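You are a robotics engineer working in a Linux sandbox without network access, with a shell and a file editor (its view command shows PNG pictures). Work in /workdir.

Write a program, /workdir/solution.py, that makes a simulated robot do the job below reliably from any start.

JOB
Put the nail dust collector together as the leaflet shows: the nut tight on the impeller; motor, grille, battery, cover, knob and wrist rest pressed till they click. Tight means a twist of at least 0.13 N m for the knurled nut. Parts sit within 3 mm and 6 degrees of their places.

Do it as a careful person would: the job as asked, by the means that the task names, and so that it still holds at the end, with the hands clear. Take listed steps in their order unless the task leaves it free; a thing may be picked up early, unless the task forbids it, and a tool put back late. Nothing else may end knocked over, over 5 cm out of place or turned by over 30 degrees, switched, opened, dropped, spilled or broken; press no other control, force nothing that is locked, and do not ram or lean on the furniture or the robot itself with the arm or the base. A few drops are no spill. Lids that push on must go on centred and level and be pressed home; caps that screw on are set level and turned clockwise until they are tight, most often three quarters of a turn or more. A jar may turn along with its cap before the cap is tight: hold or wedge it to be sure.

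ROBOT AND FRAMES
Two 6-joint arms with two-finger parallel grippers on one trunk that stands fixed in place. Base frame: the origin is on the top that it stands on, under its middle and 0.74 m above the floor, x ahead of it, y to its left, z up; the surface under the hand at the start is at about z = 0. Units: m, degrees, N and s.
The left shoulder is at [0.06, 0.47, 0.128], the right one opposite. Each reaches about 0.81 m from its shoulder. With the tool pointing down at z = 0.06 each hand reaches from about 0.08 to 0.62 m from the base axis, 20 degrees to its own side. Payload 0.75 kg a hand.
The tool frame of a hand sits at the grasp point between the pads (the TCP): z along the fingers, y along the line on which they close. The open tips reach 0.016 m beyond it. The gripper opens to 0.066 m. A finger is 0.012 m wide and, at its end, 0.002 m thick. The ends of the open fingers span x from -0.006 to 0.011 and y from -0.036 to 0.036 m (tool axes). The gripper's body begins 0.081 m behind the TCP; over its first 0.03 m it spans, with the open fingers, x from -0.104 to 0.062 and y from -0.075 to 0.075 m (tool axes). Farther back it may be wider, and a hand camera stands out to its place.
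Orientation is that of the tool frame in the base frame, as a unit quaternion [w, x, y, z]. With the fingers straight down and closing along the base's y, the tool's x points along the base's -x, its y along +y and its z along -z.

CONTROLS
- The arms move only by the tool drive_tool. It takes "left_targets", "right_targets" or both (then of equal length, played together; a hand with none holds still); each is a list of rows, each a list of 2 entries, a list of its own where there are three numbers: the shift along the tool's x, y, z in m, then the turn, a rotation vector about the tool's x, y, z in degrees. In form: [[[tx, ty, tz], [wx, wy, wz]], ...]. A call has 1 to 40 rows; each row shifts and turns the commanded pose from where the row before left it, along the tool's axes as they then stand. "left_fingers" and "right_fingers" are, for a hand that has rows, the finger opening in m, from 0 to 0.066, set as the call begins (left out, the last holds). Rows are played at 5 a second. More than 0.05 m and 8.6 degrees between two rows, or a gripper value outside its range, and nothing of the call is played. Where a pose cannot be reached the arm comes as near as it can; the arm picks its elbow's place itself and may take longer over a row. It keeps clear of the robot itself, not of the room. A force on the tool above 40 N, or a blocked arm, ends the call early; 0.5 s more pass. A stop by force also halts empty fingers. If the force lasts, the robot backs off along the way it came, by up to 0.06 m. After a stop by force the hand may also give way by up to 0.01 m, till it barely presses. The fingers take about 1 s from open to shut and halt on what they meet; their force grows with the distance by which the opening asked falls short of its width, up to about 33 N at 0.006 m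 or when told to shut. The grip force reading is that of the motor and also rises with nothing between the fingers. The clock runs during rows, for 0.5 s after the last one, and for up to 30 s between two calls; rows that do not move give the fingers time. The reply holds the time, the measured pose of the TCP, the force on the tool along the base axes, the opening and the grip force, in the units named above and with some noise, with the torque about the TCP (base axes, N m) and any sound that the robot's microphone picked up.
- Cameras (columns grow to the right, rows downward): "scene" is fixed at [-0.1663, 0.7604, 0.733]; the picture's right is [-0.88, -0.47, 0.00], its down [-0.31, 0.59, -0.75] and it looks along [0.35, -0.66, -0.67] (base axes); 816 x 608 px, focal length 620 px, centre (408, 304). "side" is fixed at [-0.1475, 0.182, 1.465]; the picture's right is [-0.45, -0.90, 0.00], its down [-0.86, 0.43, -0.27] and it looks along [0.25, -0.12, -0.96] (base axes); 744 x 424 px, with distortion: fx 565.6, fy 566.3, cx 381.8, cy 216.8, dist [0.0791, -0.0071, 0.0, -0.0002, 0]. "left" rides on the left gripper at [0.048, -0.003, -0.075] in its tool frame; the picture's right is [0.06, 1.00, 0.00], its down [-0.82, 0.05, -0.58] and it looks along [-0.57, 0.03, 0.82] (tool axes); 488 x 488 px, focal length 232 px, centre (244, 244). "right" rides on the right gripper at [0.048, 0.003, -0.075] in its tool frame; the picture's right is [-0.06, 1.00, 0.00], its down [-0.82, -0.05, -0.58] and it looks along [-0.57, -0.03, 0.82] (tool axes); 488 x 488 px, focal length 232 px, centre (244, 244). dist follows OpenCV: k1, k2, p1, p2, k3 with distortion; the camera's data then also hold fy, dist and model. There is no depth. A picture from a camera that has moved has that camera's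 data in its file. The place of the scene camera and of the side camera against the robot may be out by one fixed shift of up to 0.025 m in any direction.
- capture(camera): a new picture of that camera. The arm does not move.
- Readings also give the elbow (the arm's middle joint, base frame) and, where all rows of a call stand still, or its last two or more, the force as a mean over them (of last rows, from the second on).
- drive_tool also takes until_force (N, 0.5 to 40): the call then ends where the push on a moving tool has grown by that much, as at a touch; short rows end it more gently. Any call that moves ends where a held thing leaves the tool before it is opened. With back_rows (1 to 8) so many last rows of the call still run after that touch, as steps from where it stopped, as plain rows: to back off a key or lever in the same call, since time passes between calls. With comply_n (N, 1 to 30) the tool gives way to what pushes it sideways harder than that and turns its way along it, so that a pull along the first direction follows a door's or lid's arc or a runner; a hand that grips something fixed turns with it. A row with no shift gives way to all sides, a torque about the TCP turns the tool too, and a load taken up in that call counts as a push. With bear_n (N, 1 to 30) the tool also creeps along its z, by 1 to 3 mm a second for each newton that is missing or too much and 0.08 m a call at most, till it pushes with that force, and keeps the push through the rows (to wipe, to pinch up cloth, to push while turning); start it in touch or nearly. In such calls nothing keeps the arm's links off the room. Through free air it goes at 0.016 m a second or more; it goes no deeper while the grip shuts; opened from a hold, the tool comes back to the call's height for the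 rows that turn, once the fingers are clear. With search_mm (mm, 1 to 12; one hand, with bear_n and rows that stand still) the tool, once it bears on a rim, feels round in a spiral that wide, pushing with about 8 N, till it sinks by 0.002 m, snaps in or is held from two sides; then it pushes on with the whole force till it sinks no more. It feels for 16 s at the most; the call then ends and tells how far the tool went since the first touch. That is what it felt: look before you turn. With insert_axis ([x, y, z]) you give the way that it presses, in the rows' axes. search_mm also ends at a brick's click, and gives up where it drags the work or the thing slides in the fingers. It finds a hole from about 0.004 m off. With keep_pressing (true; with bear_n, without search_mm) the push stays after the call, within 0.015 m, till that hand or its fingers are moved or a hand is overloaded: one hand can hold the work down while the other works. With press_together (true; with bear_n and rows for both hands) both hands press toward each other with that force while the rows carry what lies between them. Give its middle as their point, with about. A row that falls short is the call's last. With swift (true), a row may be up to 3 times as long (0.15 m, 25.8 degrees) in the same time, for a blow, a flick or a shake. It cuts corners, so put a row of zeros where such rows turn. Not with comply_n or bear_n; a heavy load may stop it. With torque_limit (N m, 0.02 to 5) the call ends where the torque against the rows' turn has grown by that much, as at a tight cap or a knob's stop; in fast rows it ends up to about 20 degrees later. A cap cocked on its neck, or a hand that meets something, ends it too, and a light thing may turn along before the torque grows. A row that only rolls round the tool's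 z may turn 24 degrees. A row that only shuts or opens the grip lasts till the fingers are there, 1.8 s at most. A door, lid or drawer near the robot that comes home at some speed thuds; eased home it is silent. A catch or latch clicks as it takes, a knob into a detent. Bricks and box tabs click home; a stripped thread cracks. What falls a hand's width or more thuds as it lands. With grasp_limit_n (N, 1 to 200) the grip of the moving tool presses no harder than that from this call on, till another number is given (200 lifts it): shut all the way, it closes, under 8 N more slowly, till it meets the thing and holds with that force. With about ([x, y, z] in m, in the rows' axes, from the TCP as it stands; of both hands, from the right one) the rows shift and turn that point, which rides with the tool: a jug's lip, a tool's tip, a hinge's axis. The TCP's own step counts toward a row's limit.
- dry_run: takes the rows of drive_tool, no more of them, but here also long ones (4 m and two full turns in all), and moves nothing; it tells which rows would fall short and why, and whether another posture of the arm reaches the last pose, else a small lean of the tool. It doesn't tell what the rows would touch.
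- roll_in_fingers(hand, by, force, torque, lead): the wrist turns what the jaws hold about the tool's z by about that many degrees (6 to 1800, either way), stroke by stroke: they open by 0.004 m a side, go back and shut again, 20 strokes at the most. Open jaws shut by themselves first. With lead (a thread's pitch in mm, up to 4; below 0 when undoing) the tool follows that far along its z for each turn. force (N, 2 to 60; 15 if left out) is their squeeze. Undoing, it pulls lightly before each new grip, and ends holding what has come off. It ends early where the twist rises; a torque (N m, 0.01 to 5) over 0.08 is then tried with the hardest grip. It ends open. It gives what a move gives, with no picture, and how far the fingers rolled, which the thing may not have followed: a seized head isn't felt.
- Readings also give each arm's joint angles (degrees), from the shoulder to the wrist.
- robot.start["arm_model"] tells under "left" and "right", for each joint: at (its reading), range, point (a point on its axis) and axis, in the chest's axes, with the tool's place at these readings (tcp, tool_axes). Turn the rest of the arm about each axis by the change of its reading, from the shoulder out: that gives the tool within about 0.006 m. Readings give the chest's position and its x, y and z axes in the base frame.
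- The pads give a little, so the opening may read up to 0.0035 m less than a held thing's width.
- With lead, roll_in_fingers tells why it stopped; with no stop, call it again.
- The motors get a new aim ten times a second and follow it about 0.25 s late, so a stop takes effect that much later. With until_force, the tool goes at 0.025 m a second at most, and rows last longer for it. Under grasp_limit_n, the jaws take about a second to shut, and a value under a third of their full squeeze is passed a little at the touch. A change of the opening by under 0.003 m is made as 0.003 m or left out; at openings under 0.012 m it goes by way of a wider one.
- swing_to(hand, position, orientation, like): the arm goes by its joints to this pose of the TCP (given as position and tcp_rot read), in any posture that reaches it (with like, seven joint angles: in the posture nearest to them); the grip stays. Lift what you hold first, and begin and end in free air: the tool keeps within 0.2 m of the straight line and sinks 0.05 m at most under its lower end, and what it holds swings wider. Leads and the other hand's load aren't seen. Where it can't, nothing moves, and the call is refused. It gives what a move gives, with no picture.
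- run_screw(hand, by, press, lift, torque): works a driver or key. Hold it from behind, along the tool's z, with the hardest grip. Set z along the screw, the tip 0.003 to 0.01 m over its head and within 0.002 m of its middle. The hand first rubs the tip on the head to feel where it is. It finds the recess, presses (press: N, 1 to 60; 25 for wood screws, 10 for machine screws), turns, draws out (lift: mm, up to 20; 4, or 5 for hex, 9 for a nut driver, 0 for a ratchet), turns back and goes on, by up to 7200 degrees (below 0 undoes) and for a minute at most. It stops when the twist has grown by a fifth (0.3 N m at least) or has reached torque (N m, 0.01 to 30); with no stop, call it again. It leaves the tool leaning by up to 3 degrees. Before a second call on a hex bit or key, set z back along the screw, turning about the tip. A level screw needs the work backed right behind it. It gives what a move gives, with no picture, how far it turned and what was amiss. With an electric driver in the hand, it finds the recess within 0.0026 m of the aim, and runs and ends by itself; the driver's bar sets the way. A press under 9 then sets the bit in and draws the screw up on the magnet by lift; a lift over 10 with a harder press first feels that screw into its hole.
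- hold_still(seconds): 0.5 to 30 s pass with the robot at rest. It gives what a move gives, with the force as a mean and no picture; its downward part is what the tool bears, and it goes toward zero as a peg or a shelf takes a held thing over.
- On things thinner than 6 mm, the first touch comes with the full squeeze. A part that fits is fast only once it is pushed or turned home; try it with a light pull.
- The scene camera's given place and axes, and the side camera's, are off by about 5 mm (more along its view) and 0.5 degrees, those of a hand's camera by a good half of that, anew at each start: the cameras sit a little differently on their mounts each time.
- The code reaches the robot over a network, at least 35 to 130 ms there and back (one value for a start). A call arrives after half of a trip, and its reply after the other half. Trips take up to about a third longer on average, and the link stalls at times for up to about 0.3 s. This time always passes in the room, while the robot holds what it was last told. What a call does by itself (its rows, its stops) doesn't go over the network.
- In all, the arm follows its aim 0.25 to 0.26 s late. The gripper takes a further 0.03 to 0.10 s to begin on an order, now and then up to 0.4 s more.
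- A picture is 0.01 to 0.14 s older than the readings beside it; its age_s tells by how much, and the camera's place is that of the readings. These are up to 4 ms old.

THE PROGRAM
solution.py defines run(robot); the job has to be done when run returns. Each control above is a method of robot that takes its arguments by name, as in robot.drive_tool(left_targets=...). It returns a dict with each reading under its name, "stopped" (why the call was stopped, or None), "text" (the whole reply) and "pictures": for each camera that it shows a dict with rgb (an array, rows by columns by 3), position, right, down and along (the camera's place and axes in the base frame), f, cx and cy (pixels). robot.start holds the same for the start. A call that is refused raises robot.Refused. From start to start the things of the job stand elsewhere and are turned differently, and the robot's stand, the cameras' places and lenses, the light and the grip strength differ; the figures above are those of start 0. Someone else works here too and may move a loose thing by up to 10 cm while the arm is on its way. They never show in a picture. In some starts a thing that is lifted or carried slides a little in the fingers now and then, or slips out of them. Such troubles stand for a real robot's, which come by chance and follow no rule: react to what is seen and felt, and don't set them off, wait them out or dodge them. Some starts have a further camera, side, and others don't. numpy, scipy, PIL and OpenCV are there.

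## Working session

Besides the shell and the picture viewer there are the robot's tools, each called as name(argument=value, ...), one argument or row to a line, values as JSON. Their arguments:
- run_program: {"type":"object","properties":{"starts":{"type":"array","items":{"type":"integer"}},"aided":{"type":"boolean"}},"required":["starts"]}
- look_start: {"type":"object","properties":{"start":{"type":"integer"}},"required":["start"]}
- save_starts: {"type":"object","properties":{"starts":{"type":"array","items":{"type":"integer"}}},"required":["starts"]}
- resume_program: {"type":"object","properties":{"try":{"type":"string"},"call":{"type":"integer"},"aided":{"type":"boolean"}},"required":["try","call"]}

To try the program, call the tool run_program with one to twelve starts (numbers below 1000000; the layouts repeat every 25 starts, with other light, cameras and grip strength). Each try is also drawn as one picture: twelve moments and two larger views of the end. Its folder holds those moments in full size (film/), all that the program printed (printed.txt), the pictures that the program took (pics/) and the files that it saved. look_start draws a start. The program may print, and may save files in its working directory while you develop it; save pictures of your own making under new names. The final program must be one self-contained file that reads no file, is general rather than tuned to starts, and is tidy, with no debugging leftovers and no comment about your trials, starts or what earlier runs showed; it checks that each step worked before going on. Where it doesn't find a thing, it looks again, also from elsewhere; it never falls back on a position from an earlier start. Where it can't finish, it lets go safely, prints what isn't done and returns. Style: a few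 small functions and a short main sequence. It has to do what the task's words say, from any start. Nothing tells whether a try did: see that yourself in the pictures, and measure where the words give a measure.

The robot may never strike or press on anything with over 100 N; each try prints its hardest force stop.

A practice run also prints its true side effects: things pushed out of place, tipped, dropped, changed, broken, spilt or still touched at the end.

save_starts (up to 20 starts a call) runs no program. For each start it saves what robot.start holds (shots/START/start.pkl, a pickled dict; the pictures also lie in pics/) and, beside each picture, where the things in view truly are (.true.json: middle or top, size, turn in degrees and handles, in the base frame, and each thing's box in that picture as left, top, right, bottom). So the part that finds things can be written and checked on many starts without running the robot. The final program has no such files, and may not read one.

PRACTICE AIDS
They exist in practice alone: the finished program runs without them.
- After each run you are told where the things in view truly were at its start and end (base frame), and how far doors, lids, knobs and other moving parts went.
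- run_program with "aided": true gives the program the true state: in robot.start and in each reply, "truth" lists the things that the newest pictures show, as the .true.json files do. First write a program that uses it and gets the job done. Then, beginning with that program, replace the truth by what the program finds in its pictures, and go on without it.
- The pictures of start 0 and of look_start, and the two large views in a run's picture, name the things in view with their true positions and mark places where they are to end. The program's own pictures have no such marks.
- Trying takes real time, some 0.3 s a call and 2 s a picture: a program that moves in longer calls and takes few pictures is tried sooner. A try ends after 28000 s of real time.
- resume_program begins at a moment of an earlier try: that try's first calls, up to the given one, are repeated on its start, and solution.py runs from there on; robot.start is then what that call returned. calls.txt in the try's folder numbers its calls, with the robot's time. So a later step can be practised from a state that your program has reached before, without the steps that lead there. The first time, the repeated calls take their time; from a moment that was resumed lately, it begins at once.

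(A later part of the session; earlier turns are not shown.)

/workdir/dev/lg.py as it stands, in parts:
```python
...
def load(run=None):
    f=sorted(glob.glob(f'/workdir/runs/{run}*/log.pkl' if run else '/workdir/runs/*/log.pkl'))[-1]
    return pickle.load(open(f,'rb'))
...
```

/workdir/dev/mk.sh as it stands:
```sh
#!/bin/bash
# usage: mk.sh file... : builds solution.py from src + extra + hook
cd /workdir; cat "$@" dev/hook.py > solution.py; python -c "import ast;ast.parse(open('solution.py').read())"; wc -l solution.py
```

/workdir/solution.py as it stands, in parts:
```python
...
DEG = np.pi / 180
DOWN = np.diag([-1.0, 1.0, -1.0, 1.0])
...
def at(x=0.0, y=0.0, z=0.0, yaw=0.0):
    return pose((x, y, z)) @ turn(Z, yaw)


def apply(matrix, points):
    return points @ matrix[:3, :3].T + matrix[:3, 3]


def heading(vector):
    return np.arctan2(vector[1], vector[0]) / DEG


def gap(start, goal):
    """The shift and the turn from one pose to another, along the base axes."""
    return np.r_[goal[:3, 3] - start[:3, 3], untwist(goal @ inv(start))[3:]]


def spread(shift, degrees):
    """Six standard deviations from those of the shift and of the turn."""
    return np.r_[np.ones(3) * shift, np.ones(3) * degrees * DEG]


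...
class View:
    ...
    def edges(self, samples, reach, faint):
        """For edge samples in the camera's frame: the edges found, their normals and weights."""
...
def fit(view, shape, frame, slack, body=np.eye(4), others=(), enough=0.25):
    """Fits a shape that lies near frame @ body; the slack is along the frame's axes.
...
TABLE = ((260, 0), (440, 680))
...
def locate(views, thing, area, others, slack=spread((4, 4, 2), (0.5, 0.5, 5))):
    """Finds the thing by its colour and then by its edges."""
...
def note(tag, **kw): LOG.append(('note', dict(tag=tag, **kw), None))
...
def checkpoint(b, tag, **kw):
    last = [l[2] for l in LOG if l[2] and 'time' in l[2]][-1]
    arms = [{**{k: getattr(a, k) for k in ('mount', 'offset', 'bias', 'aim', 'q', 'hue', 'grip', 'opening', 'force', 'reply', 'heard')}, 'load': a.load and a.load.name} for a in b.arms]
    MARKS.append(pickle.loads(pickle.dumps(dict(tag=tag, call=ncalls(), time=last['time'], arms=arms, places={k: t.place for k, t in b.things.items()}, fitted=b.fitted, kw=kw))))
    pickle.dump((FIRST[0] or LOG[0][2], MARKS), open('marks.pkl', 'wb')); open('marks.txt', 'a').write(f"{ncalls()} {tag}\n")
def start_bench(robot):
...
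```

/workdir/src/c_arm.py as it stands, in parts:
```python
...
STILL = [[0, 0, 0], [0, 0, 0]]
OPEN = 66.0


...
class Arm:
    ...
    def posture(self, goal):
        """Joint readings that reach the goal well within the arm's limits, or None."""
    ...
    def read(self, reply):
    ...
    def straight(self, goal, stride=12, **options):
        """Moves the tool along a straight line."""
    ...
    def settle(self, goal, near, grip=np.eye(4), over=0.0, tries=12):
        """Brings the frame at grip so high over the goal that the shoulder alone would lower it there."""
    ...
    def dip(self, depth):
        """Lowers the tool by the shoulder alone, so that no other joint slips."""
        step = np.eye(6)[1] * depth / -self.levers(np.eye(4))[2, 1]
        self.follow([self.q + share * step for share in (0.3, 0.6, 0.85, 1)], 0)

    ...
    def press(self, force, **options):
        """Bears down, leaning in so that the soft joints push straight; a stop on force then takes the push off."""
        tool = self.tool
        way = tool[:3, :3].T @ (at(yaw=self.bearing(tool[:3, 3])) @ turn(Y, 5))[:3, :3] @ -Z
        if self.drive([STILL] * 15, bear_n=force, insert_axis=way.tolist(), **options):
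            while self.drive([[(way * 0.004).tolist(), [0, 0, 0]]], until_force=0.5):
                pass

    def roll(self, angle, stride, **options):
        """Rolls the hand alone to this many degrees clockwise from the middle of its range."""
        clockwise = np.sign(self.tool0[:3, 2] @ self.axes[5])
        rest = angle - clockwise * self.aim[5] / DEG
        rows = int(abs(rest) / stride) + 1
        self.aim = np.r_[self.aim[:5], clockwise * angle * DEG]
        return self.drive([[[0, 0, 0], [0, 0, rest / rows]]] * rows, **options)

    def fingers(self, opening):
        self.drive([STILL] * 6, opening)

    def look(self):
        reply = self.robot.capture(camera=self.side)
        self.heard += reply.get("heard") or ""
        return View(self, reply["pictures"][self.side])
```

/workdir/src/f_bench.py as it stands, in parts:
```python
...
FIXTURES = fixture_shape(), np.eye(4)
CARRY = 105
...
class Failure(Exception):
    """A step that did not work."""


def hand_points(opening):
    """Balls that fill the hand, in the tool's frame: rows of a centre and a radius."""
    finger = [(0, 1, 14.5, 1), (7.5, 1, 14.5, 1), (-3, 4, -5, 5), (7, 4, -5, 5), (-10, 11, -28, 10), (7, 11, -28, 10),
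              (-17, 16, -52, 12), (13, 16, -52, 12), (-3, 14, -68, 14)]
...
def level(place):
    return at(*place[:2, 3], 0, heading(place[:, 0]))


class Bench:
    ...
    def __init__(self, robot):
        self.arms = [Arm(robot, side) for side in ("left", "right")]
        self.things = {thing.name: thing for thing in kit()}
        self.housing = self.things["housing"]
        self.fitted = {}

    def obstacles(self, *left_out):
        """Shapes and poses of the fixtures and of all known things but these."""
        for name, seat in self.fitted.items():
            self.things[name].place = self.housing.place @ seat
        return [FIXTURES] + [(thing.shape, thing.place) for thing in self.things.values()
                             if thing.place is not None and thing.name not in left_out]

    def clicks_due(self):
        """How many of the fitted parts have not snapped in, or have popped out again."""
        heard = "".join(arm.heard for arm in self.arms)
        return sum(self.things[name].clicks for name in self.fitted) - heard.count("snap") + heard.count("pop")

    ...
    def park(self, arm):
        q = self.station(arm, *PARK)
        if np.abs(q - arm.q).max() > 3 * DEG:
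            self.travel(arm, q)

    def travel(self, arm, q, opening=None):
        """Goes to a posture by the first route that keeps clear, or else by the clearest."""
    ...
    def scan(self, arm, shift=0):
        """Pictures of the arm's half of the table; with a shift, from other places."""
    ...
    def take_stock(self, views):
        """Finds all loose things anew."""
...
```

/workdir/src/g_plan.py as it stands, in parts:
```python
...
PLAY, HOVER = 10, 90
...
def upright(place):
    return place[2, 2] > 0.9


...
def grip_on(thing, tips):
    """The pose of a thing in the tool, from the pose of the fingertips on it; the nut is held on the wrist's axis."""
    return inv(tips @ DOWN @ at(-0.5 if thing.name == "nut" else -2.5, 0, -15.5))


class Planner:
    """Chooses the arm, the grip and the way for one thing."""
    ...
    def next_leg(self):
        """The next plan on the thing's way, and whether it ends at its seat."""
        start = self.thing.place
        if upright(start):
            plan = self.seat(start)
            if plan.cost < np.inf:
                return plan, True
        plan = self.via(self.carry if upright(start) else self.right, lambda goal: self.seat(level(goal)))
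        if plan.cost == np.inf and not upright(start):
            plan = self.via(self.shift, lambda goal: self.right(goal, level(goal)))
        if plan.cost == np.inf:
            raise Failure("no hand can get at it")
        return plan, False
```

View /workdir/runs/015_start0/film.png

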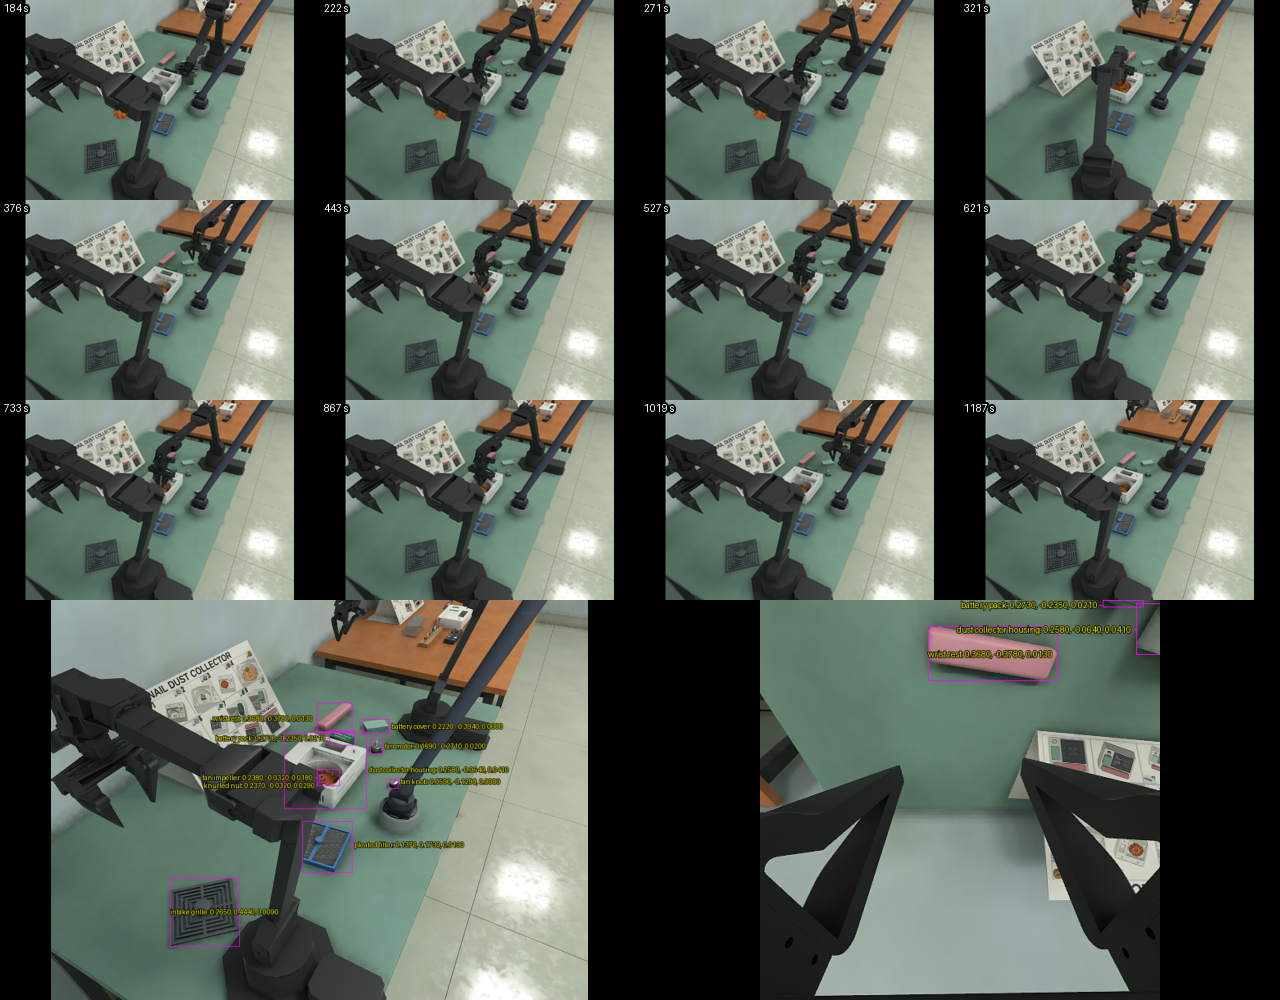

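```bash
cd /workdir; cat > src/h_work.py <<'E'


# ---------------------------------------------------------------- handling

def measure(bench, thing, view, slack):
    """Corrects the place of a loose thing from a picture; tells whether it is there."""
    lie = thing.lies[-1 if upright(thing.place) else 0]
    frame = at(z=(thing.place @ inv(lie.pose))[2, 3]) @ level(thing.place @ inv(lie.pose))
    place, match = fit(view, thing.shape, frame, slack, lie.pose, bench.obstacles(thing.name))
    note("measure", name=thing.name, place=place, prior=thing.place, match=match)
    if match > 0.42:
        frame = place @ inv(lie.pose)
        thing.place = at(z=frame[2, 3]) @ level(frame) @ lie.pose
    return match > 0.42


def search(bench, thing):
    """Looks over the whole table, from other places each time, till the thing and the housing are found."""
    for shift in range(3):
        views = [view for arm in bench.arms for view in bench.scan(arm, shift)]
        found = locate(views, bench.housing, TABLE, [FIXTURES])
        if found.match > 0.55:
            bench.housing.place, bench.lost = level(found.place), False
        bench.take_stock(views)
        if thing.place is not None and not bench.lost:
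            return
    raise GiveUp("the housing is lost" if bench.lost else "it is nowhere to be seen")


def approach(bench, thing):
    """Brings a hand over the thing; gives the plan for it and whether that ends at its seat."""
    for _ in range(5):
        if thing.place is None or bench.lost:
            search(bench, thing)
        planned = thing.place
        plan, last = Planner(bench, thing).next_leg()
        for other in bench.arms:
            if other is not plan.arm:
                bench.park(other)
        bench.travel(plan.arm, plan.arm.posture(thing.place @ inv(plan.grip) @ at(z=-HOVER)), OPEN)
        view = plan.arm.look()
        if not measure(bench, thing, view, spread((4, 4, 2), (0.5, 0.5, 4))):
            found = locate([view], thing, (thing.place[:2, 3], (140, 140)), bench.obstacles(thing.name))
            thing.place = found.place if found.sure > 0.12 else None
        elif norm(gap(planned, thing.place) / spread(9, 9)) < 1:
            return plan, last
    raise Failure("it does not stay where it is seen")


def watch_load(arm, view):
    """Checks that the hand still holds its load and learns how that lies in it."""
    thing, frame = arm.load, view.tool @ at(2.5, 0, 12)
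    if arm.opening < thing.width - 6:
        arm.load = None
        raise Failure("it slipped out of the fingers")
    slack, body = spread((1.5, 0.4, 1.5 if thing.grip else 0.03), (0.6, 1.5, 1.5)), inv(frame) @ view.tool @ arm.grip
    place, match = fit(view, thing.shape, frame, slack, body)
    if match < 0.6:
        wider = fit(view, thing.shape, frame, spread((3, 0.5, 3), (1, 4, 3)), body)
        place, match = wider if wider[1] > match + 0.1 else (place, match)
    note("load", name=arm.load.name, grip=inv(view.tool) @ place, prior=arm.grip, match=match, opening=arm.opening)
    if match < 0.33:
        raise Failure("it lies askew in the fingers")
    arm.grip = inv(view.tool) @ place


def watch_housing(bench, arm, view, seat):
    """Measures the housing's pose as it seems from this hand."""
    housing, centre = bench.housing, at(*seat[:2, 3], 60)
    others = bench.obstacles("housing", "leaflet", arm.load and arm.load.name)[1:]
    others += [(arm.load.shape, view.tool @ arm.grip)] if arm.load else []
    for slack in (spread(2.5, (0.7, 0.7, 1.5)), spread((6, 6, 3), (0.7, 0.7, 3))):
        place, match = fit(view, housing.shape, level(housing.place) @ centre, slack, inv(centre), others, 0.1)
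        note("housing", place=place, prior=housing.place, match=match)
        if match > 0.5:
            housing.place = place
            return
    bench.lost = True
    raise Failure("the housing is not where it was")


def pick(bench, thing, plan):
    """Takes the thing; one whose grip is at its very foot is taken with the fingertips on the table."""
    arm, top = plan.arm, apply(thing.place, thing.shape.edges[:, :3])[:, 2].max()
    tool = thing.place @ inv(plan.grip)
    back = (top + 10 - apply(tool, TIPS * Z)[2]) / -tool[2, 2]
    arm.straight(tool @ at(z=-back), opening=thing.width + PLAY)
    if not measure(bench, thing, arm.look(), spread(2, (0.5, 0.5, 2))):
        raise Failure("it has been moved")
    tool = thing.place @ inv(plan.grip)
    arm.settle(tool @ at(z=-back), 1.0)
    if not arm.straight(tool @ at(z=0 if thing.grip else 4), 8, learn=thing.grip > 0):
        raise Failure("the fingers met something")
    if not measure(bench, thing, arm.look(), spread((1.5, 1.5, 0.7), (0.5, 0.5, 1.5))):
        raise Failure("it has been moved")
    grip = inv(arm.tool) @ thing.place
    note("pick", name=thing.name, err=gap(arm.tool, tool), tool=arm.tool)
    arm.fingers(0)
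    arm.load, arm.grip = thing, at(0, -apply(grip, thing.grip * Z)[1], 0 if thing.grip else TIPS - grip[2, 3]) @ grip
    watch_load(arm, arm.look())
    rise(arm)
    watch_load(arm, arm.look())


def rise(arm):
    """Lifts the hand straight up till it, or its load, is at the height for carrying."""
    height = (arm.tool @ (arm.grip if arm.load else at(z=TIPS + 25)))[2, 3]
    if height < CARRY - 5:
        arm.straight(at(z=CARRY - height) @ arm.tool, 15)


def carry(bench, plan):
    arm = plan.arm
    bench.travel(arm, arm.posture(at(z=CARRY - plan.goal[2, 3]) @ plan.goal @ inv(plan.grip)))


def let_go(arm):
    arm.fingers(arm.opening + PLAY + 2)
    arm.load = None


def set_down(plan):
    arm, thing = plan.arm, plan.arm.load
    foot = apply(plan.goal, thing.shape.edges[:, :3])[:, 2].min()
    arm.straight(at(z=20 - foot) @ plan.goal @ inv(arm.grip), 20)
    arm.straight(at(z=-1 - foot) @ plan.goal @ inv(arm.grip), 8, learn=0)
    let_go(arm)
    thing.place = level(plan.goal) if plan.goal[2, 2] > 0.5 else plan.goal
    arm.straight(arm.tool @ at(z=-HOVER), 20)
E
cat > src/i_fit.py <<'E'


# ---------------------------------------------------------------- fitting

ORDER = "motor impeller nut filter grille battery cover knob rest".split()
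TIGHT = 0.2


def watch(bench, arm, seat):
    """Looks at the load and the housing; gives the load's way from its seat."""
    view = arm.look()
    watch_load(arm, view)
    watch_housing(bench, arm, view, seat)
    return gap(bench.housing.place @ seat, arm.tool @ arm.grip)


def enter(bench, arm, seat):
    """Tries the load on its guide at one spot after another, and then feels round for it."""
    thing, spots = arm.load, np.random.default_rng(0).normal(0, 0.8, (400, 2))
    mouth = seat @ at(z=thing.entry)
    watch(bench, arm, seat)
    arm.settle(bench.housing.place @ mouth, 1.5, arm.grip, 11)
    for _ in range(3 if thing.clicks else 7):
        spot = spots[np.exp(-2 * norm(spots[:, None] - spots, axis=2) ** 2).sum(1).argmax()]
        for _ in range(2):
            watch(bench, arm, seat)
            arm.settle(at(*spot) @ bench.housing.place @ mouth, 0.5, arm.grip, 5)
        arm.dip(gap(bench.housing.place @ mouth, arm.tool @ arm.grip)[2] + 7)
        way = watch(bench, arm, seat)
        note("tap", name=arm.load.name, way=way, spot=spot, force=arm.force)
        print("  tap", (way[:3] - thing.entry * Z).round(1), (way[3:] / DEG).round(1), arm.force, bench.clicks_due())
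        if way[2] < thing.entry - 2:
            return
        spots = spots[norm(spots - way[:2], axis=1) > 0.6]
        arm.dip(-7)
    arm.settle(bench.housing.place @ mouth, 0.5, arm.grip, 5)
    arm.press(6, search_mm=2.5)
    way = watch(bench, arm, seat)
    print("  search", (way[:3] - thing.entry * Z).round(1), bench.clicks_due())
    if way[2] > thing.entry - 2:
        raise Failure("it does not go in")


def screw(bench, arm, seat):
    """Runs the nut down in long strokes, with the wrist's axis on the shaft, till it twice stops the hand."""
    nut, arm.load, stops = arm.load, None, 0
    for stroke in range(14):
        arm.fingers(nut.width + 16)
        arm.roll(-160, 22)
        watch_housing(bench, arm, arm.look(), seat)
        tips = bench.housing.place @ seat @ at(z=3)
        note("stroke", name="nut", way=gap(tips, arm.tool @ at(z=TIPS)))
        arm.settle(tips @ at(yaw=heading((inv(tips) @ arm.tool @ DOWN)[:, 0])) @ DOWN, 0.6, at(z=TIPS))
        arm.fingers(nut.width - 3 if stroke < 6 and not stops else 0)
        start = arm.q[5]
        stops = 0 if arm.roll(160, 9, torque_limit=TIGHT) else stops + 1
        print("  stroke", round((arm.q[5] - start) / DEG), arm.reply[arm.side + "_wrist_torque"][2], arm.force, gap(tips, arm.tool @ at(z=15.5))[:3].round(1), round(arm.opening, 1), bench.clicks_due())
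        if stops >= 2 and abs(arm.q[5] - start) < 40 * DEG:
            return
    raise GiveUp("it does not come tight")


def click(bench, arm, hold):
    """Presses till the snap is heard: as the thing is held, then with the fingertips on its top."""
    if bench.clicks_due() > 0:
        arm.press(30)
    if arm.load:
        print("  home", (way := watch(bench, arm, bench.fitted[arm.load.name]))[:3].round(1), (way[3:] / DEG).round(1), "due", bench.clicks_due())
        note("pressed", name=arm.load.name, way=way)
    let_go(arm)
    for options in ({}, {"search_mm": 2}):
        if bench.clicks_due() > 0:
            arm.straight(at(z=35) @ arm.tool)
            arm.fingers(12)
            arm.settle(at(z=30) @ hold, 1.5)
            arm.press(30, **options)
            print("  poke", gap(hold, arm.tool)[:3].round(1), "due", bench.clicks_due())


def inspect(bench, arm, thing):
    """Looks whether the thing sits in its place."""
    seat = bench.fitted[thing.name]
    rise(arm)
    arm.fingers(OPEN)
    view = arm.look()
    watch_housing(bench, arm, view, seat)
    goal = bench.housing.place @ seat
    place, match = fit(view, thing.shape, goal, spread(1.5, 1.5), others=bench.obstacles(thing.name))
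    way = gap(goal, place)
    note("after", name=thing.name, seat=seat, way=way, match=match, place=place)
    print("  seen", way[:3].round(1), (way[3:] / DEG).round(1), round(match, 2))
    if bench.clicks_due() > 0 or match < 0.3 or norm(way[:3]) > 6:
        del bench.fitted[thing.name]
        raise GiveUp("it does not sit in its place")


def insert(bench, thing, plan):
    arm, seat = plan.arm, inv(level(bench.housing.place)) @ plan.goal
    checkpoint(bench, "over " + thing.name, goal=plan.goal, side=arm.side)
    enter(bench, arm, seat)
    if thing.name == "nut":
        screw(bench, arm, seat)
    else:
        arm.straight(at(z=-2 - gap(bench.housing.place @ seat, arm.tool @ arm.grip)[2]) @ arm.tool, 6, learn=0)
    bench.fitted[thing.name], arm.grip = seat, arm.grip
    click(bench, arm, bench.housing.place @ seat @ inv(plan.grip))
    inspect(bench, arm, thing)


def back_off(bench, way_back):
    """Brings the hand out into the open and its load back to where it was taken."""
    arm = way_back.arm
    if arm.load is None and arm.opening > 5:
        let_go(arm)
    rise(arm)
    if arm.load:
        carry(bench, way_back)
        set_down(way_back)


def install(bench, thing):
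    """Takes the thing to its seat leg by leg, and begins anew when a step fails."""
    for _ in range(10):
        way_back = None
        try:
            checkpoint(bench, thing.name)
            plan, last = approach(bench, thing)
            print(thing.name, plan.arm.side, round(plan.cost, 1), last, round(plan.arm.reply["time"]))
            way_back = plan._replace(goal=thing.place)
            pick(bench, thing, plan)
            carry(bench, plan)
            if last:
                return insert(bench, thing, plan)
            watch_load(plan.arm, plan.arm.look())
            set_down(plan)
        except Failure as failure:
            print(f"Trouble with the {thing.name}: {failure}.")
            if way_back:
                back_off(bench, way_back)
    raise GiveUp("all tries failed")


def run(robot):
    bench = start_bench(robot)
    try:
        for name in ORDER:
            install(bench, bench.things[name])
    except (Failure, GiveUp) as failure:
        print(f"Not done: {', '.join(name for name in ORDER if name not in bench.fitted)} ({failure}).")
    for arm in bench.arms:
        let_go(arm)
        rise(arm)
        bench.park(arm)
E
python - <<'E'
p='/workdir/src/f_bench.py';s=open(p).read()
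s=s.replace('''    """A step that did not work."""
''','''    """A step that did not work."""


class GiveUp(Exception):
    """Something that another try would not mend."""
''')
s=s.replace("        self.fitted = {}\n","        self.fitted, self.lost = {}, False\n")
open(p,'w').write(s)
p='/workdir/src/c_arm.py';s=open(p).read()
s=s.replace("OPEN = 66.0\n","OPEN, TIPS = 66.0, 15.5\n")
open(p,'w').write(s)
p='/workdir/src/g_plan.py';s=open(p).read()
s=s.replace("0, -15.5))","0, -TIPS))").replace('raise Failure("no hand can get at it")','raise GiveUp("no hand can get at it")')
open(p,'w').write(s)
E
rm dev/resume.txt; dev/mk.sh src/[a-i]*.py; python -m pyflakes solution.py 2>/dev/null | head; (python dev/t9.py 0 2 4 6 8 10 12 14 16 18 20 22 24 > dev/plan_a.txt 2>&1 &) ; python dev/t9.py 1 3 5 7 9 11 13 15 17 19 21 23; cat dev/plan_a.txt
```

```text
1363 solution.py
1 mot:r8.3/t35>(190,-250)r4.4/t0 imp:l0.2/t0 nut:l3.3/t12>(415,100)l1.3/t0 fil:l0.3/t0 gri:l0.3/t0 bat:r0.8/t0 cov:r0.5/t0 kno:r1.0/t12 res:r0.2/t0 29s
3 mot:r8.4/t35>(165,-100)l5.2/t12 imp:l0.1/t0 nut:l4.0/t12>(415,275)l1.2/t0 fil:l0.1/t0 gri:l0.0/t0 bat:r3.2/t24 cov:r2.0/t12 kno:r0.5/t0 res:r5.3/t36 48s
5 mot:r8.5/t35>(215,-275)r4.9/t12 imp:l0.1/t0 nut:r1.8/t0 fil:l0.0/t0 gri:l0.1/t0 bat:r4.9/t36 cov:r0.4/t0 kno:r0.3/t0 res:r2.4/t12 22s
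7 mot:r9.2/t37>(265,-275)r4.5/t0 imp:l1.7/t12 nut:r1.2/t0 fil:r1.7/t12 gri:l1.8/t12 bat:r0.7/t0 cov:r0.8/t0 kno:r0.0/t0 res:r0.1/t0 20s
9 mot:r7.2/t35>(290,-250)r5.0/t0 imp:l0.1/t0 nut:r1.8/t0 fil:l0.0/t0 gri:l0.1/t0 bat:r0.8/t0 cov:r1.4/t0 kno:r0.1/t0 res:r2.1/t12 23s
11 mot:r7.5/t50>(290,-400)r4.4/t0 imp:l0.1/t0 nut:r1.4/t0 fil:l0.0/t0 gri:l0.1/t0 bat:r0.8/t0 cov:r1.0/t0 kno:r0.2/t0 res:r0.6/t0 19s
13 mot:r7.5/t50>(315,-300)r4.4/t0 imp:l0.1/t0 nut:r1.2/t0 fil:l0.0/t0 gri:l0.1/t0 bat:r1.0/t0 cov:r0.4/t0 kno:r0.0/t0 res:r5.0/t0 18s
15 mot:r7.4/t35>(90,-175)r4.5/t0 imp:l1.7/t12 nut:r1.5/t0 fil:l2.0/t12 gri:l1.7/t12 bat:r0.8/t0 cov:r0.2/t0 kno:r0.0/t0 res:r0.2/t0 26s
17 mot:r8.3/t37>(240,-275)r4.4/t0 imp:l1.7/t12 nut:r1.2/t0 fil:l2.0/t12 gri:l1.7/t12 bat:r0.6/t0 cov:r0.8/t0 kno:r0.0/t0 res:r0.1/t0 23s
19 mot:r7.7/t35>(315,-375)r4.5/t0 imp:l1.7/t12 nut:r2.2/t12>(140,-275)r1.2/t0 fil:l1.8/t12 gri:l1.6/t12 bat:r0.2/t0 cov:r0.2/t0 kno:r0.2/t0 res:r0.2/t0 25s
21 mot:r11.5/t37>(290,-150)r5.2/t12 imp:l0.1/t0 nut:r2.3/t0>(115,0)l1.7/t0 fil:l0.0/t0 gri:l0.0/t0 bat:r0.9/t0 cov:r0.9/t0 kno:r0.0/t0 res:r2.2/t12 65s
23 mot:l8.5/t35>(240,-125)r5.7/t24 imp:l0.1/t0 nut:l4.5/t24>(-60,100)l1.8/t0 fil:l0.0/t0 gri:l0.0/t0 bat:l0.4/t0 cov:r1.1/t0 kno:r1.2/t12 res:r2.6/t24 34s
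0 mot:r8.1/t37>(190,-275)r4.5/t0 imp:l0.2/t0 nut:r1.2/t0 fil:l0.5/t0 gri:l0.3/t0 bat:r0.5/t0 cov:r0.3/t0 kno:r0.0/t0 res:r0.4/t0 19s
2 mot:r8.7/t35>(415,-125)r4.7/t0 imp:l0.1/t0 nut:r1.5/t0 fil:l0.0/t0 gri:l0.1/t0 bat:r0.8/t0 cov:r0.5/t0 kno:r0.0/t0 res:r1.3/t12 19s
4 mot:r9.6/t20>(115,-300)r8.2/t50>(90,-200)r5.0/t12 imp:l0.1/t0 nut:r1.9/t0 fil:l0.0/t0 gri:l0.1/t0 bat:r1.0/t0 cov:r0.5/t0 kno:r1.4/t12 res:r1.2/t12 23s
6 mot:r8.6/t37>(140,-100)r4.9/t12 imp:l0.1/t0 nut:r1.8/t0 fil:l0.3/t0 gri:l0.1/t0 bat:r0.6/t0 cov:r2.0/t12 kno:r0.0/t0 res:r2.0/t12 30s
8 mot:r9.2/t37>(115,-175)r4.7/t0 imp:l0.1/t0 nut:r1.6/t0 fil:l0.0/t0 gri:l0.1/t0 bat:r0.6/t0 cov:r0.7/t0 kno:r0.0/t0 res:r1.3/t12 22s
10 mot:r7.6/t37>(65,-150)r4.4/t0 imp:l1.7/t12 nut:r1.2/t0 fil:l2.1/t12 gri:l1.7/t12 bat:r0.2/t0 cov:r0.3/t0 kno:r0.5/t0 res:r0.6/t0 22s
12 mot:r8.4/t35>(290,-225)r4.9/t12 imp:l0.1/t0 nut:r1.8/t0 fil:l0.1/t0 gri:l0.1/t0 bat:r0.3/t0 cov:r0.8/t0 kno:r0.0/t0 res:r1.6/t12 20s
14 mot:l12.1/t50>(140,75)l4.4/t0 imp:l0.1/t0 nut:r1.7/t0>(165,-50)l1.3/t0 fil:l0.0/t0 gri:l0.1/t0 bat:l1.3/t0 cov:r2.9/t12 kno:r0.5/t0 res:r5.4/t36 35s
16 mot:l9.6/t37>(140,50)l4.4/t0 imp:l0.1/t0 nut:r1.4/t0>(140,-50)l1.3/t0 fil:l0.3/t0 gri:l0.0/t0 bat:r0.4/t0 cov:r0.8/t0 kno:r0.0/t0 res:r3.2/t24 31s
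18 mot:r11.0/t37>(415,-125)r4.5/t0 imp:l0.2/t0 nut:r1.2/t0 fil:l0.3/t0 gri:l0.3/t0 bat:r0.3/t0 cov:r0.4/t0 kno:r0.2/t0 res:r0.2/t0 16s
20 mot:r10.0/t20>(415,-300)r7.4/t37>(415,-300)r4.5/t0 imp:l0.2/t0 nut:r2.2/t12>(115,-275)r1.2/t0 fil:l0.3/t0 gri:l0.3/t0 bat:l6.2/t24>(215,125)r3.8/t24 cov:r0.5/t0 kno:r0.0/t0 res:r0.4/t0 39s
22 mot:r8.0/t35>(90,-225)r4.9/t12 imp:l0.1/t0 nut:r1.8/t0 fil:l0.2/t0 gri:l0.0/t0 bat:r0.7/t0 cov:r0.3/t0 kno:r1.1/t12 res:r2.6/t12 25s
24 mot:r9.0/t37>(165,-150)r5.0/t12 imp:l0.1/t0 nut:r1.8/t0 fil:l0.2/t0 gri:l0.0/t0 bat:r0.4/t0 cov:r0.3/t0 kno:r0.0/t0 res:r1.7/t12 27s
```

run_program(
  starts=[0,2,7,11],
  aided=true,
)

```text
start 0: the program ran to its end; ended at 517 s after 247 calls; force stops 10, the hardest at 44 N; side effects: none; picture: runs/016_start0/film.png
truly, at the start (base frame, m): fan impeller middle [0.333, 0.19, 0.006], turned -176.0 degrees; pleated filter middle [0.137, 0.173, 0.013], turned -84.0 degrees; fan motor middle [0.18, -0.3, 0.015], turned -82.0 degrees; knurled nut middle [0.128, -0.285, 0.005], turned -142.0 degrees; intake grille middle [0.265, 0.444, 0.009], turned 43.0 degrees; battery pack middle [0.273, -0.235, 0.021], turned 82.0 degrees; battery cover middle [0.222, -0.394, 0.008], turned -48.0 degrees; fan knob middle [0.059, -0.129, 0.008], turned 172.0 degrees; wrist rest middle [0.368, -0.378, 0.013], turned -95.0 degrees; dust collector housing middle [0.26, -0.05, 0.041], turned -90.0 degrees; dust collector leaflet middle [0.591, -0.064, 0.133], turned -93.0 degrees
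truly, at the end (base frame, m): fan impeller middle [0.24, -0.02, 0.03], turned 150.0 degrees; pleated filter middle [0.137, 0.173, 0.013], turned -84.0 degrees; fan motor middle [0.24, -0.02, 0.026], turned 90.0 degrees; knurled nut middle [0.123, -0.282, 0.005], turned -137.0 degrees; intake grille middle [0.265, 0.444, 0.009], turned 43.0 degrees; battery pack middle [0.273, -0.235, 0.021], turned 82.0 degrees; battery cover middle [0.222, -0.394, 0.008], turned -48.0 degrees; fan knob middle [0.059, -0.129, 0.008], turned 172.0 degrees; wrist rest middle [0.368, -0.378, 0.013], turned -95.0 degrees
motor right 8.2 False 156
motor right 4.5 True 189
  tap [-0.3 -0.4 -2.7] [-2.   1.9  0.1] [-2.2 -5.2  4.7] 0
  home [ 1.3  1.4 -5.2] [-0.9  1.7  0.1] due 0
  seen [-0.5 -1.   0. ] [-1.3 -1.9 -0.3] 0.72
impeller left 0.3 True 258
  tap [-0.2  0.5 -5.2] [-0.1 -0.3 -0. ] [0.1 2.5 1.5] 0
  home [-0.3  0.2 -1.1] [-0.6 -0.5  0. ] due 0
  seen [ 0.1 -0.  -2.8] [ 0.3 -0.4  0. ] 0.67
nut right 1.4 True 333
Trouble with the nut: it lies askew in the fingers.
nut right 1.4 True 355
Trouble with the nut: it lies askew in the fingers.
nut right 1.4 True 380
Trouble with the nut: the fingers met something.
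nut right 1.4 True 394
Trouble with the nut: the fingers met something.
nut right 1.4 True 411
Trouble with the nut: the fingers met something.
nut right 1.4 True 427
Trouble with the nut: the fingers met something.
nut right 1.4 True 442
Trouble with the nut: it lies askew in the fingers.
nut right 1.4 True 469
Trouble with the nut: the fingers met something.
nut right 1.4 True 485
Trouble with the nut: the fingers met something.
nut right 1.4 True 498
Trouble with the nut: the fingers met something.
Not done: nut, filter, grille, battery, cover, knob, rest (all tries failed).
calls 247 cpu 106

start 2: the program ran to its end; ended at 1954 s after 923 calls; force stops 3, the hardest at 44 N; side effects: none; picture: runs/016_start2/film.png
truly, at the start (base frame, m): fan impeller middle [0.388, 0.235, 0.006], turned -97.0 degrees; pleated filter middle [0.208, 0.275, 0.013], turned 161.0 degrees; fan motor middle [0.406, -0.141, 0.015], turned -76.0 degrees; knurled nut middle [0.271, -0.41, 0.005], turned 12.0 degrees; intake grille middle [0.4, 0.428, 0.009], turned -160.0 degrees; battery pack middle [0.14, -0.171, 0.021], turned 84.0 degrees; battery cover middle [0.231, -0.219, 0.008], turned -165.0 degrees; fan knob middle [0.225, -0.363, 0.008], turned -46.0 degrees; wrist rest middle [0.454, -0.285, 0.013], turned -5.0 degrees; dust collector housing middle [0.26, 0.0, 0.041], turned -90.0 degrees; dust collector leaflet middle [0.6, -0.008, 0.133], turned -91.0 degrees
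truly, at the end (base frame, m): fan impeller middle [0.235, 0.025, 0.03], turned -127.0 degrees; pleated filter middle [0.235, 0.026, 0.061], turned 93.0 degrees; fan motor middle [0.235, 0.026, 0.026], turned 2.0 degrees; knurled nut middle [0.235, 0.026, 0.041], turned 45.0 degrees; intake grille middle [0.235, 0.026, 0.072], turned -178.0 degrees; battery pack middle [0.258, -0.074, 0.061], turned 92.0 degrees; battery cover middle [0.258, -0.074, 0.078], turned 93.0 degrees; fan knob middle [0.191, -0.077, 0.078], turned -13.0 degrees; wrist rest middle [0.467, -0.27, 0.013], turned -8.0 degrees
fingers.
nut right 1.4 True 391
Trouble with the nut: it lies askew in the fingers.
nut right 1.4 True 418
  tap [ 0.4  1.2 -5.7] [ 2.  -0.6  0.2] [-1.8 -3.3  0.9] 0
  stroke 318 0.12 [-0.5 -2.2  0.7] [-1.  -2.  -0.8] 22.7 1
  stroke 318 0.1 [0.5 0.6 4. ] [-2.  -2.2 -1.4] 22.7 1
  stroke 319 0.12 [1.9 4.8 5.3] [ 0.1 -1.2 -2.2] 23.1 1
  stroke 320 0.09 [-0.7 -0.1  3.9] [-0.  -0.3 -2.1] 22.7 1
  stroke 319 0.08 [2.2 5.9 5.9] [ 0.3  0.7 -0.2] 23.0 1
  stroke 318 0.13 [ 0.5 -1.  -0.3] [-0.3 -0.1 -1.5] 22.9 1
  stroke 289 -0.13 [2.  6.2 1.6] [-0.6  0.4 -2. ] 22.4 1
  stroke 19 -0.17 [2.7 6.1 4.4] [ 0.1  0.5 -1.3] 22.2 1
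  seen [ 0.5 -0.4 -0.6] [-0.2 -0.2 -0. ] 0.5
filter left 0.1 True 658
  tap [-0.3 -0.6 -5.7] [-4.1 -0.1 -0. ] [0.2 2.2 2.8] 0
  home [-0.2 -0.7  6.2] [-6.9 -0.2  0. ] due 0
  seen [-0.2  0.9 -1.2] [-0.2 -0.1  0.1] 0.71
grille left 0.1 True 711
Trouble with the grille: the left arm was stopped on its way.
grille left 0.0 True 811
  tap [-0.6  0.6 -3.7] [-0.   0.1  0. ] [-1.   4.6  2.1] 0
  home [ 0.   0.1 -0.8] [-1.1 -0.5  0.1] due 0
  seen [-0.5  0.5  1.5] [-0.1  0.3  0.1] 0.6
battery right 0.7 True 877
  tap [-0.  -0.3 -5.8] [-0.4 -1.8  0. ] [-1.3 -3.  -1.1] 0
  home [ 1.2  0.4 -1.9] [ 0.6  1.7 -0.1] due 0
  seen [ 0.1  0.1 -2.1] [-0.1  2.6 -0. ] 0.93
cover right 0.5 True 931
  tap [-0.6 -0.7 -6.7] [-0.8  0.5  0.1] [ 0.2 -1.8  0.3] 0
  home [-0.2  0.1 -0.2] [ 0.5 -0.2  0.1] due 0
  seen [-0.3 -0.   0.2] [ 0.1 -0.5  0.1] 0.54
knob right 0.0 True 979
  tap [ 0.3 -0.2 -6.7] [-0.8 -0.1  0.1] [ 0.5 -3.5  0.4] 0
  home [ 0.5  0.4 -1.1] [ 0.3 -0.3  0. ] due 0
  seen [-0.1  0.   0.8] [ 0.8  0.2 -0. ] 0.65
rest right 0.7 True 1028
Trouble with the rest: the housing is not where it was.
rest right 0.7 True 1120
Trouble with the rest: the housing is not where it was.
rest right 0.7 True 1213
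Trouble with the rest: the housing is not where it was.
rest right 0.7 True 1305
Trouble with the rest: the housing is not where it was.
rest right 0.7 True 1399
Trouble with the rest: the housing is not where it was.
rest right 0.7 True 1496
Trouble with the rest: the housing is not where it was.
rest right 0.8 True 1593
Trouble with the rest: the housing is not where it was.
rest right 0.7 True 1689
Trouble with the rest: the housing is not where it was.
rest right 0.7 True 1786
Trouble with the rest: the housing is not where it was.
rest right 0.8 True 1888
Trouble with the rest: the housing is not where it was.
Not done: rest (all tries failed).
calls 923 cpu 296

start 7: the program ran to its end; ended at 1553 s after 653 calls; force stops 0; side effects: none; picture: runs/016_start7/film.png
truly, at the start (base frame, m): fan impeller middle [0.446, 0.09, 0.006], turned -85.0 degrees; pleated filter middle [0.14, 0.102, 0.013], turned 96.0 degrees; fan motor middle [0.467, -0.178, 0.015], turned -38.0 degrees; knurled nut middle [0.442, -0.439, 0.005], turned 48.0 degrees; intake grille middle [0.302, 0.328, 0.009], turned 73.0 degrees; battery pack middle [0.308, -0.515, 0.021], turned 174.0 degrees; battery cover middle [0.061, -0.258, 0.008], turned 87.0 degrees; fan knob middle [0.137, -0.324, 0.008], turned 179.0 degrees; wrist rest middle [0.31, -0.337, 0.013], turned 17.0 degrees; dust collector housing middle [0.31, -0.1, 0.041], turned -90.0 degrees; dust collector leaflet middle [0.627, -0.163, 0.133], turned -93.0 degrees
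truly, at the end (base frame, m): fan impeller middle [0.284, -0.076, 0.03], turned -97.0 degrees; pleated filter middle [0.134, 0.098, 0.013], turned 95.0 degrees; fan motor middle [0.284, -0.076, 0.026], turned 5.0 degrees; knurled nut middle [0.284, -0.076, 0.041], turned 78.0 degrees; intake grille middle [0.302, 0.328, 0.009], turned 73.0 degrees; battery pack middle [0.308, -0.515, 0.021], turned 174.0 degrees; battery cover middle [0.061, -0.258, 0.008], turned 87.0 degrees; fan knob middle [0.137, -0.324, 0.008], turned 179.0 degrees; wrist rest middle [0.31, -0.337, 0.013], turned 17.0 degrees; dust collector housing middle [0.305, -0.105, 0.041], turned -87.0 degrees
motor right 8.7 False 155
motor right 4.4 True 199
  tap [ 0.6  0.6 -5.7] [-1.1  0.3  0.4] [-0.7 -2.1  2. ] 0
  home [ 0.8  2.  -4.9] [-0.5  0.3 -0. ] due 0
  seen [-0.4 -0.9  0.9] [0.6 1.3 0.1] 0.7
impeller left 1.7 True 259
  tap [ 0.3 -0.9 -5.6] [ 0.1 -0.  -0.2] [-0.7  2.6  2.1] 0
  home [ 0.3 -0.6  0.6] [ 0.1 -0.  -0.2] due 0
  seen [ 0.5 -0.7 -3. ] [-0.1 -0.5 -0. ] 0.76
nut right 1.1 True 308
  tap [ 0.1  0.2 -5.5] [-0.6  0.4  0.4] [-1.3 -3.2  3.3] 0
  stroke 319 0.08 [-1.  -1.   4.6] [ 0.2  0.3 -0.7] 22.8 0
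  stroke 318 0.09 [0.7 1.1 4.2] [-0.9 -2.  -1.2] 23.5 0
  stroke 319 0.11 [-2.  -2.2  0.7] [-1.  -2.  -2.3] 22.8 0
  stroke 319 0.07 [0.4 4.  1.6] [-0.2 -0.1 -2.7] 23.1 0
  stroke 318 0.06 [-0.2  1.8  2.7] [-0.3 -0.6 -2.5] 23.1 0
  stroke 319 0.08 [-1.6 -3.9  2.8] [-1.9 -3.3 -2.1] 22.8 1
  stroke 260 -0.28 [0.3 0.9 1.7] [-0.1 -2.4 -0.1] 22.8 0
  stroke 13 -0.3 [-0.2  1.   1.4] [0.1 0.1 0.4] 22.1 1
  seen [ 0.6 -0.1 -0.9] [ 0.1 -0.5 -0. ] 0.59
filter right 1.3 True 542
Trouble with the filter: the housing is not where it was.
filter right 1.3 True 649
Trouble with the filter: the housing is not where it was.
filter right 1.3 True 756
Trouble with the filter: the housing is not where it was.
filter right 1.3 True 862
Trouble with the filter: the housing is not where it was.
filter right 1.3 True 974
Trouble with the filter: the housing is not where it was.
filter right 1.3 True 1081
Trouble with the filter: the housing is not where it was.
filter right 1.2 True 1192
Trouble with the filter: the housing is not where it was.
filter right 1.2 True 1298
Trouble with the filter: the housing is not where it was.
filter right 1.2 True 1402
Trouble with the filter: the housing is not where it was.
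filter right 1.2 True 1511
Trouble with the filter: the housing is not where it was.
Not done: filter, grille, battery, cover, knob, rest (all tries failed).
calls 653 cpu 387

start 11: the program ran to its end; ended at 1138 s after 532 calls; force stops 1, the hardest at 41 N; side effects: none; picture: runs/016_start11/film.png
truly, at the start (base frame, m): fan impeller middle [0.337, 0.238, 0.006], turned 49.0 degrees; pleated filter middle [0.085, 0.253, 0.013], turned 135.0 degrees; fan motor middle [0.32, -0.366, 0.015], turned 26.0 degrees; knurled nut middle [0.147, -0.276, 0.005], turned 122.0 degrees; intake grille middle [0.322, 0.434, 0.009], turned -67.0 degrees; battery pack middle [0.076, -0.223, 0.021], turned 72.0 degrees; battery cover middle [0.168, -0.353, 0.008], turned -144.0 degrees; fan knob middle [0.403, -0.06, 0.008], turned -163.0 degrees; wrist rest middle [0.29, -0.226, 0.013], turned 102.0 degrees; dust collector housing middle [0.21, 0.0, 0.041], turned -90.0 degrees; dust collector leaflet middle [0.554, 0.028, 0.133], turned -90.0 degrees
truly, at the end (base frame, m): fan impeller middle [0.187, 0.028, 0.03], turned 15.0 degrees; pleated filter middle [0.187, 0.028, 0.061], turned 91.0 degrees; fan motor middle [0.187, 0.028, 0.026], turned 2.0 degrees; knurled nut middle [0.187, 0.028, 0.041], turned 112.0 degrees; intake grille middle [0.187, 0.028, 0.072], turned -179.0 degrees; battery pack middle [0.208, -0.073, 0.061], turned -89.0 degrees; battery cover middle [0.168, -0.353, 0.008], turned -144.0 degrees; fan knob middle [0.403, -0.06, 0.008], turned -163.0 degrees; wrist rest middle [0.29, -0.226, 0.013], turned 102.0 degrees; dust collector housing middle [0.208, -0.002, 0.041], turned -89.0 degrees
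n [ 0.4 -0.5 -3. ] [ 0.1 -0.3 -0. ] 0.77
nut right 1.2 True 356
Trouble with the nut: the fingers met something.
nut right 1.2 True 372
  tap [-0.9 -0.7 -2.6] [-0.5 -0.3  0.3] [-1.8 -7.   4.9] 0
  stroke 320 0.04 [0.8 3.6 0.5] [-0.1  0.5 -1.5] 22.9 0
  stroke 48 -0.03 [-0.4 -0.7  0.1] [ 4.9 -3.8 -2. ] 21.0 0
  stroke 319 0.05 [-0.4  0.6  0.1] [-0.6 -0.   1.1] 22.5 0
  stroke 44 0.06 [ 1.9 -0.2  1.3] [ 5.5 -3.  -0.5] 20.8 0
  stroke 318 0.08 [-0.7  0.2  1.4] [ 0.7 -0.4  0.4] 22.3 0
  stroke 319 0.07 [-2.  -2.9  2.2] [ 0.  -0.9 -2.2] 22.9 1
  stroke 318 0.1 [2.  4.8 2.7] [-0.3 -1.8 -2. ] 22.9 0
  stroke 319 0.08 [-0.2 -5.7  0.1] [0.7 0.1 0.1] 22.5 0
  stroke 319 0.09 [-1.  -6.1  0.3] [ 0.7 -0.1 -0.8] 22.5 0
  stroke 319 0.05 [-0.2 -0.5 -0.1] [ 0.2  1.8 -1.3] 22.9 0
  stroke 319 0.07 [-1.5 -5.2 -0.1] [ 0.4 -0.5 -1.2] 22.3 0
  stroke 300 -0.13 [-0.9 -3.8  0.4] [-1.7  0.8 -1.5] 22.5 1
  stroke 34 0.07 [3.1 0.9 1.9] [ 4.9 -1.   2. ] 0.0 1
  seen [-0.   0.4 -1.7] [ 0.4 -0.9  0. ] 0.66
filter left 0.1 True 739
  tap [-0.3  0.4 -6.9] [ 0.6  0.1 -0. ] [0.4 3.4 0.8] 0
  home [-0.  -0.5 -1.1] [ 0.3 -0.1  0.1] due 0
  seen [0.2 0.7 0.9] [ 0.1 -1.9 -0.2] 0.73
grille left 0.1 True 800
  tap [-1.1  0.3 -1.2] [-0.2  1.  -0. ] [-0.6  5.3  6.4] 0
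  tap [ 0.3  0.  -4.9] [-0.  -0.5  0.1] [-1.6  4.7  4.4] 0
  home [ 0.7  1.3 -0.5] [-1.8  0.2  0.2] due 0
  seen [0.5 0.8 0.7] [-1.2 -0.2 -0.1] 0.6
battery right 0.6 True 955
  tap [ 1.  -0.5 -5.9] [-0.6  1.3 -0.1] [-0.9 -1.7 -0.4] 0
  home [ 3.9 -0.2 -4.1] [ 0.1 -0.8  0.3] due 0
  seen [ 0.5  0.2 -1.4] [-0.   0.7  0. ] 0.95
cover right 0.9 True 1033
Trouble with the cover: the fingers met something.
cover right 1.6 True 1054
Trouble with the cover: the fingers met something.
cover right 1.6 True 1069
Trouble with the cover: the fingers met something.
cover right 1.7 True 1093
Trouble with the cover: the fingers met something.
Trouble with the cover: the right arm was stopped on its way.
Trouble with the cover: the right arm was stopped on its way.
Trouble with the cover: the right arm was stopped on its way.
Trouble with the cover: the right arm was stopped on its way.
Trouble with the cover: the right arm was stopped on its way.
Trouble with the cover: the right arm was stopped on its way.
Not done: cover, knob, rest (all tries failed).
  File "solution.py", line 1324, in run
  File "solution.py", line 810, in park
  File "solution.py", line 836, in travel
<run_path>.Failure: the right arm was stopped on its way
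calls 532 cpu 141
```

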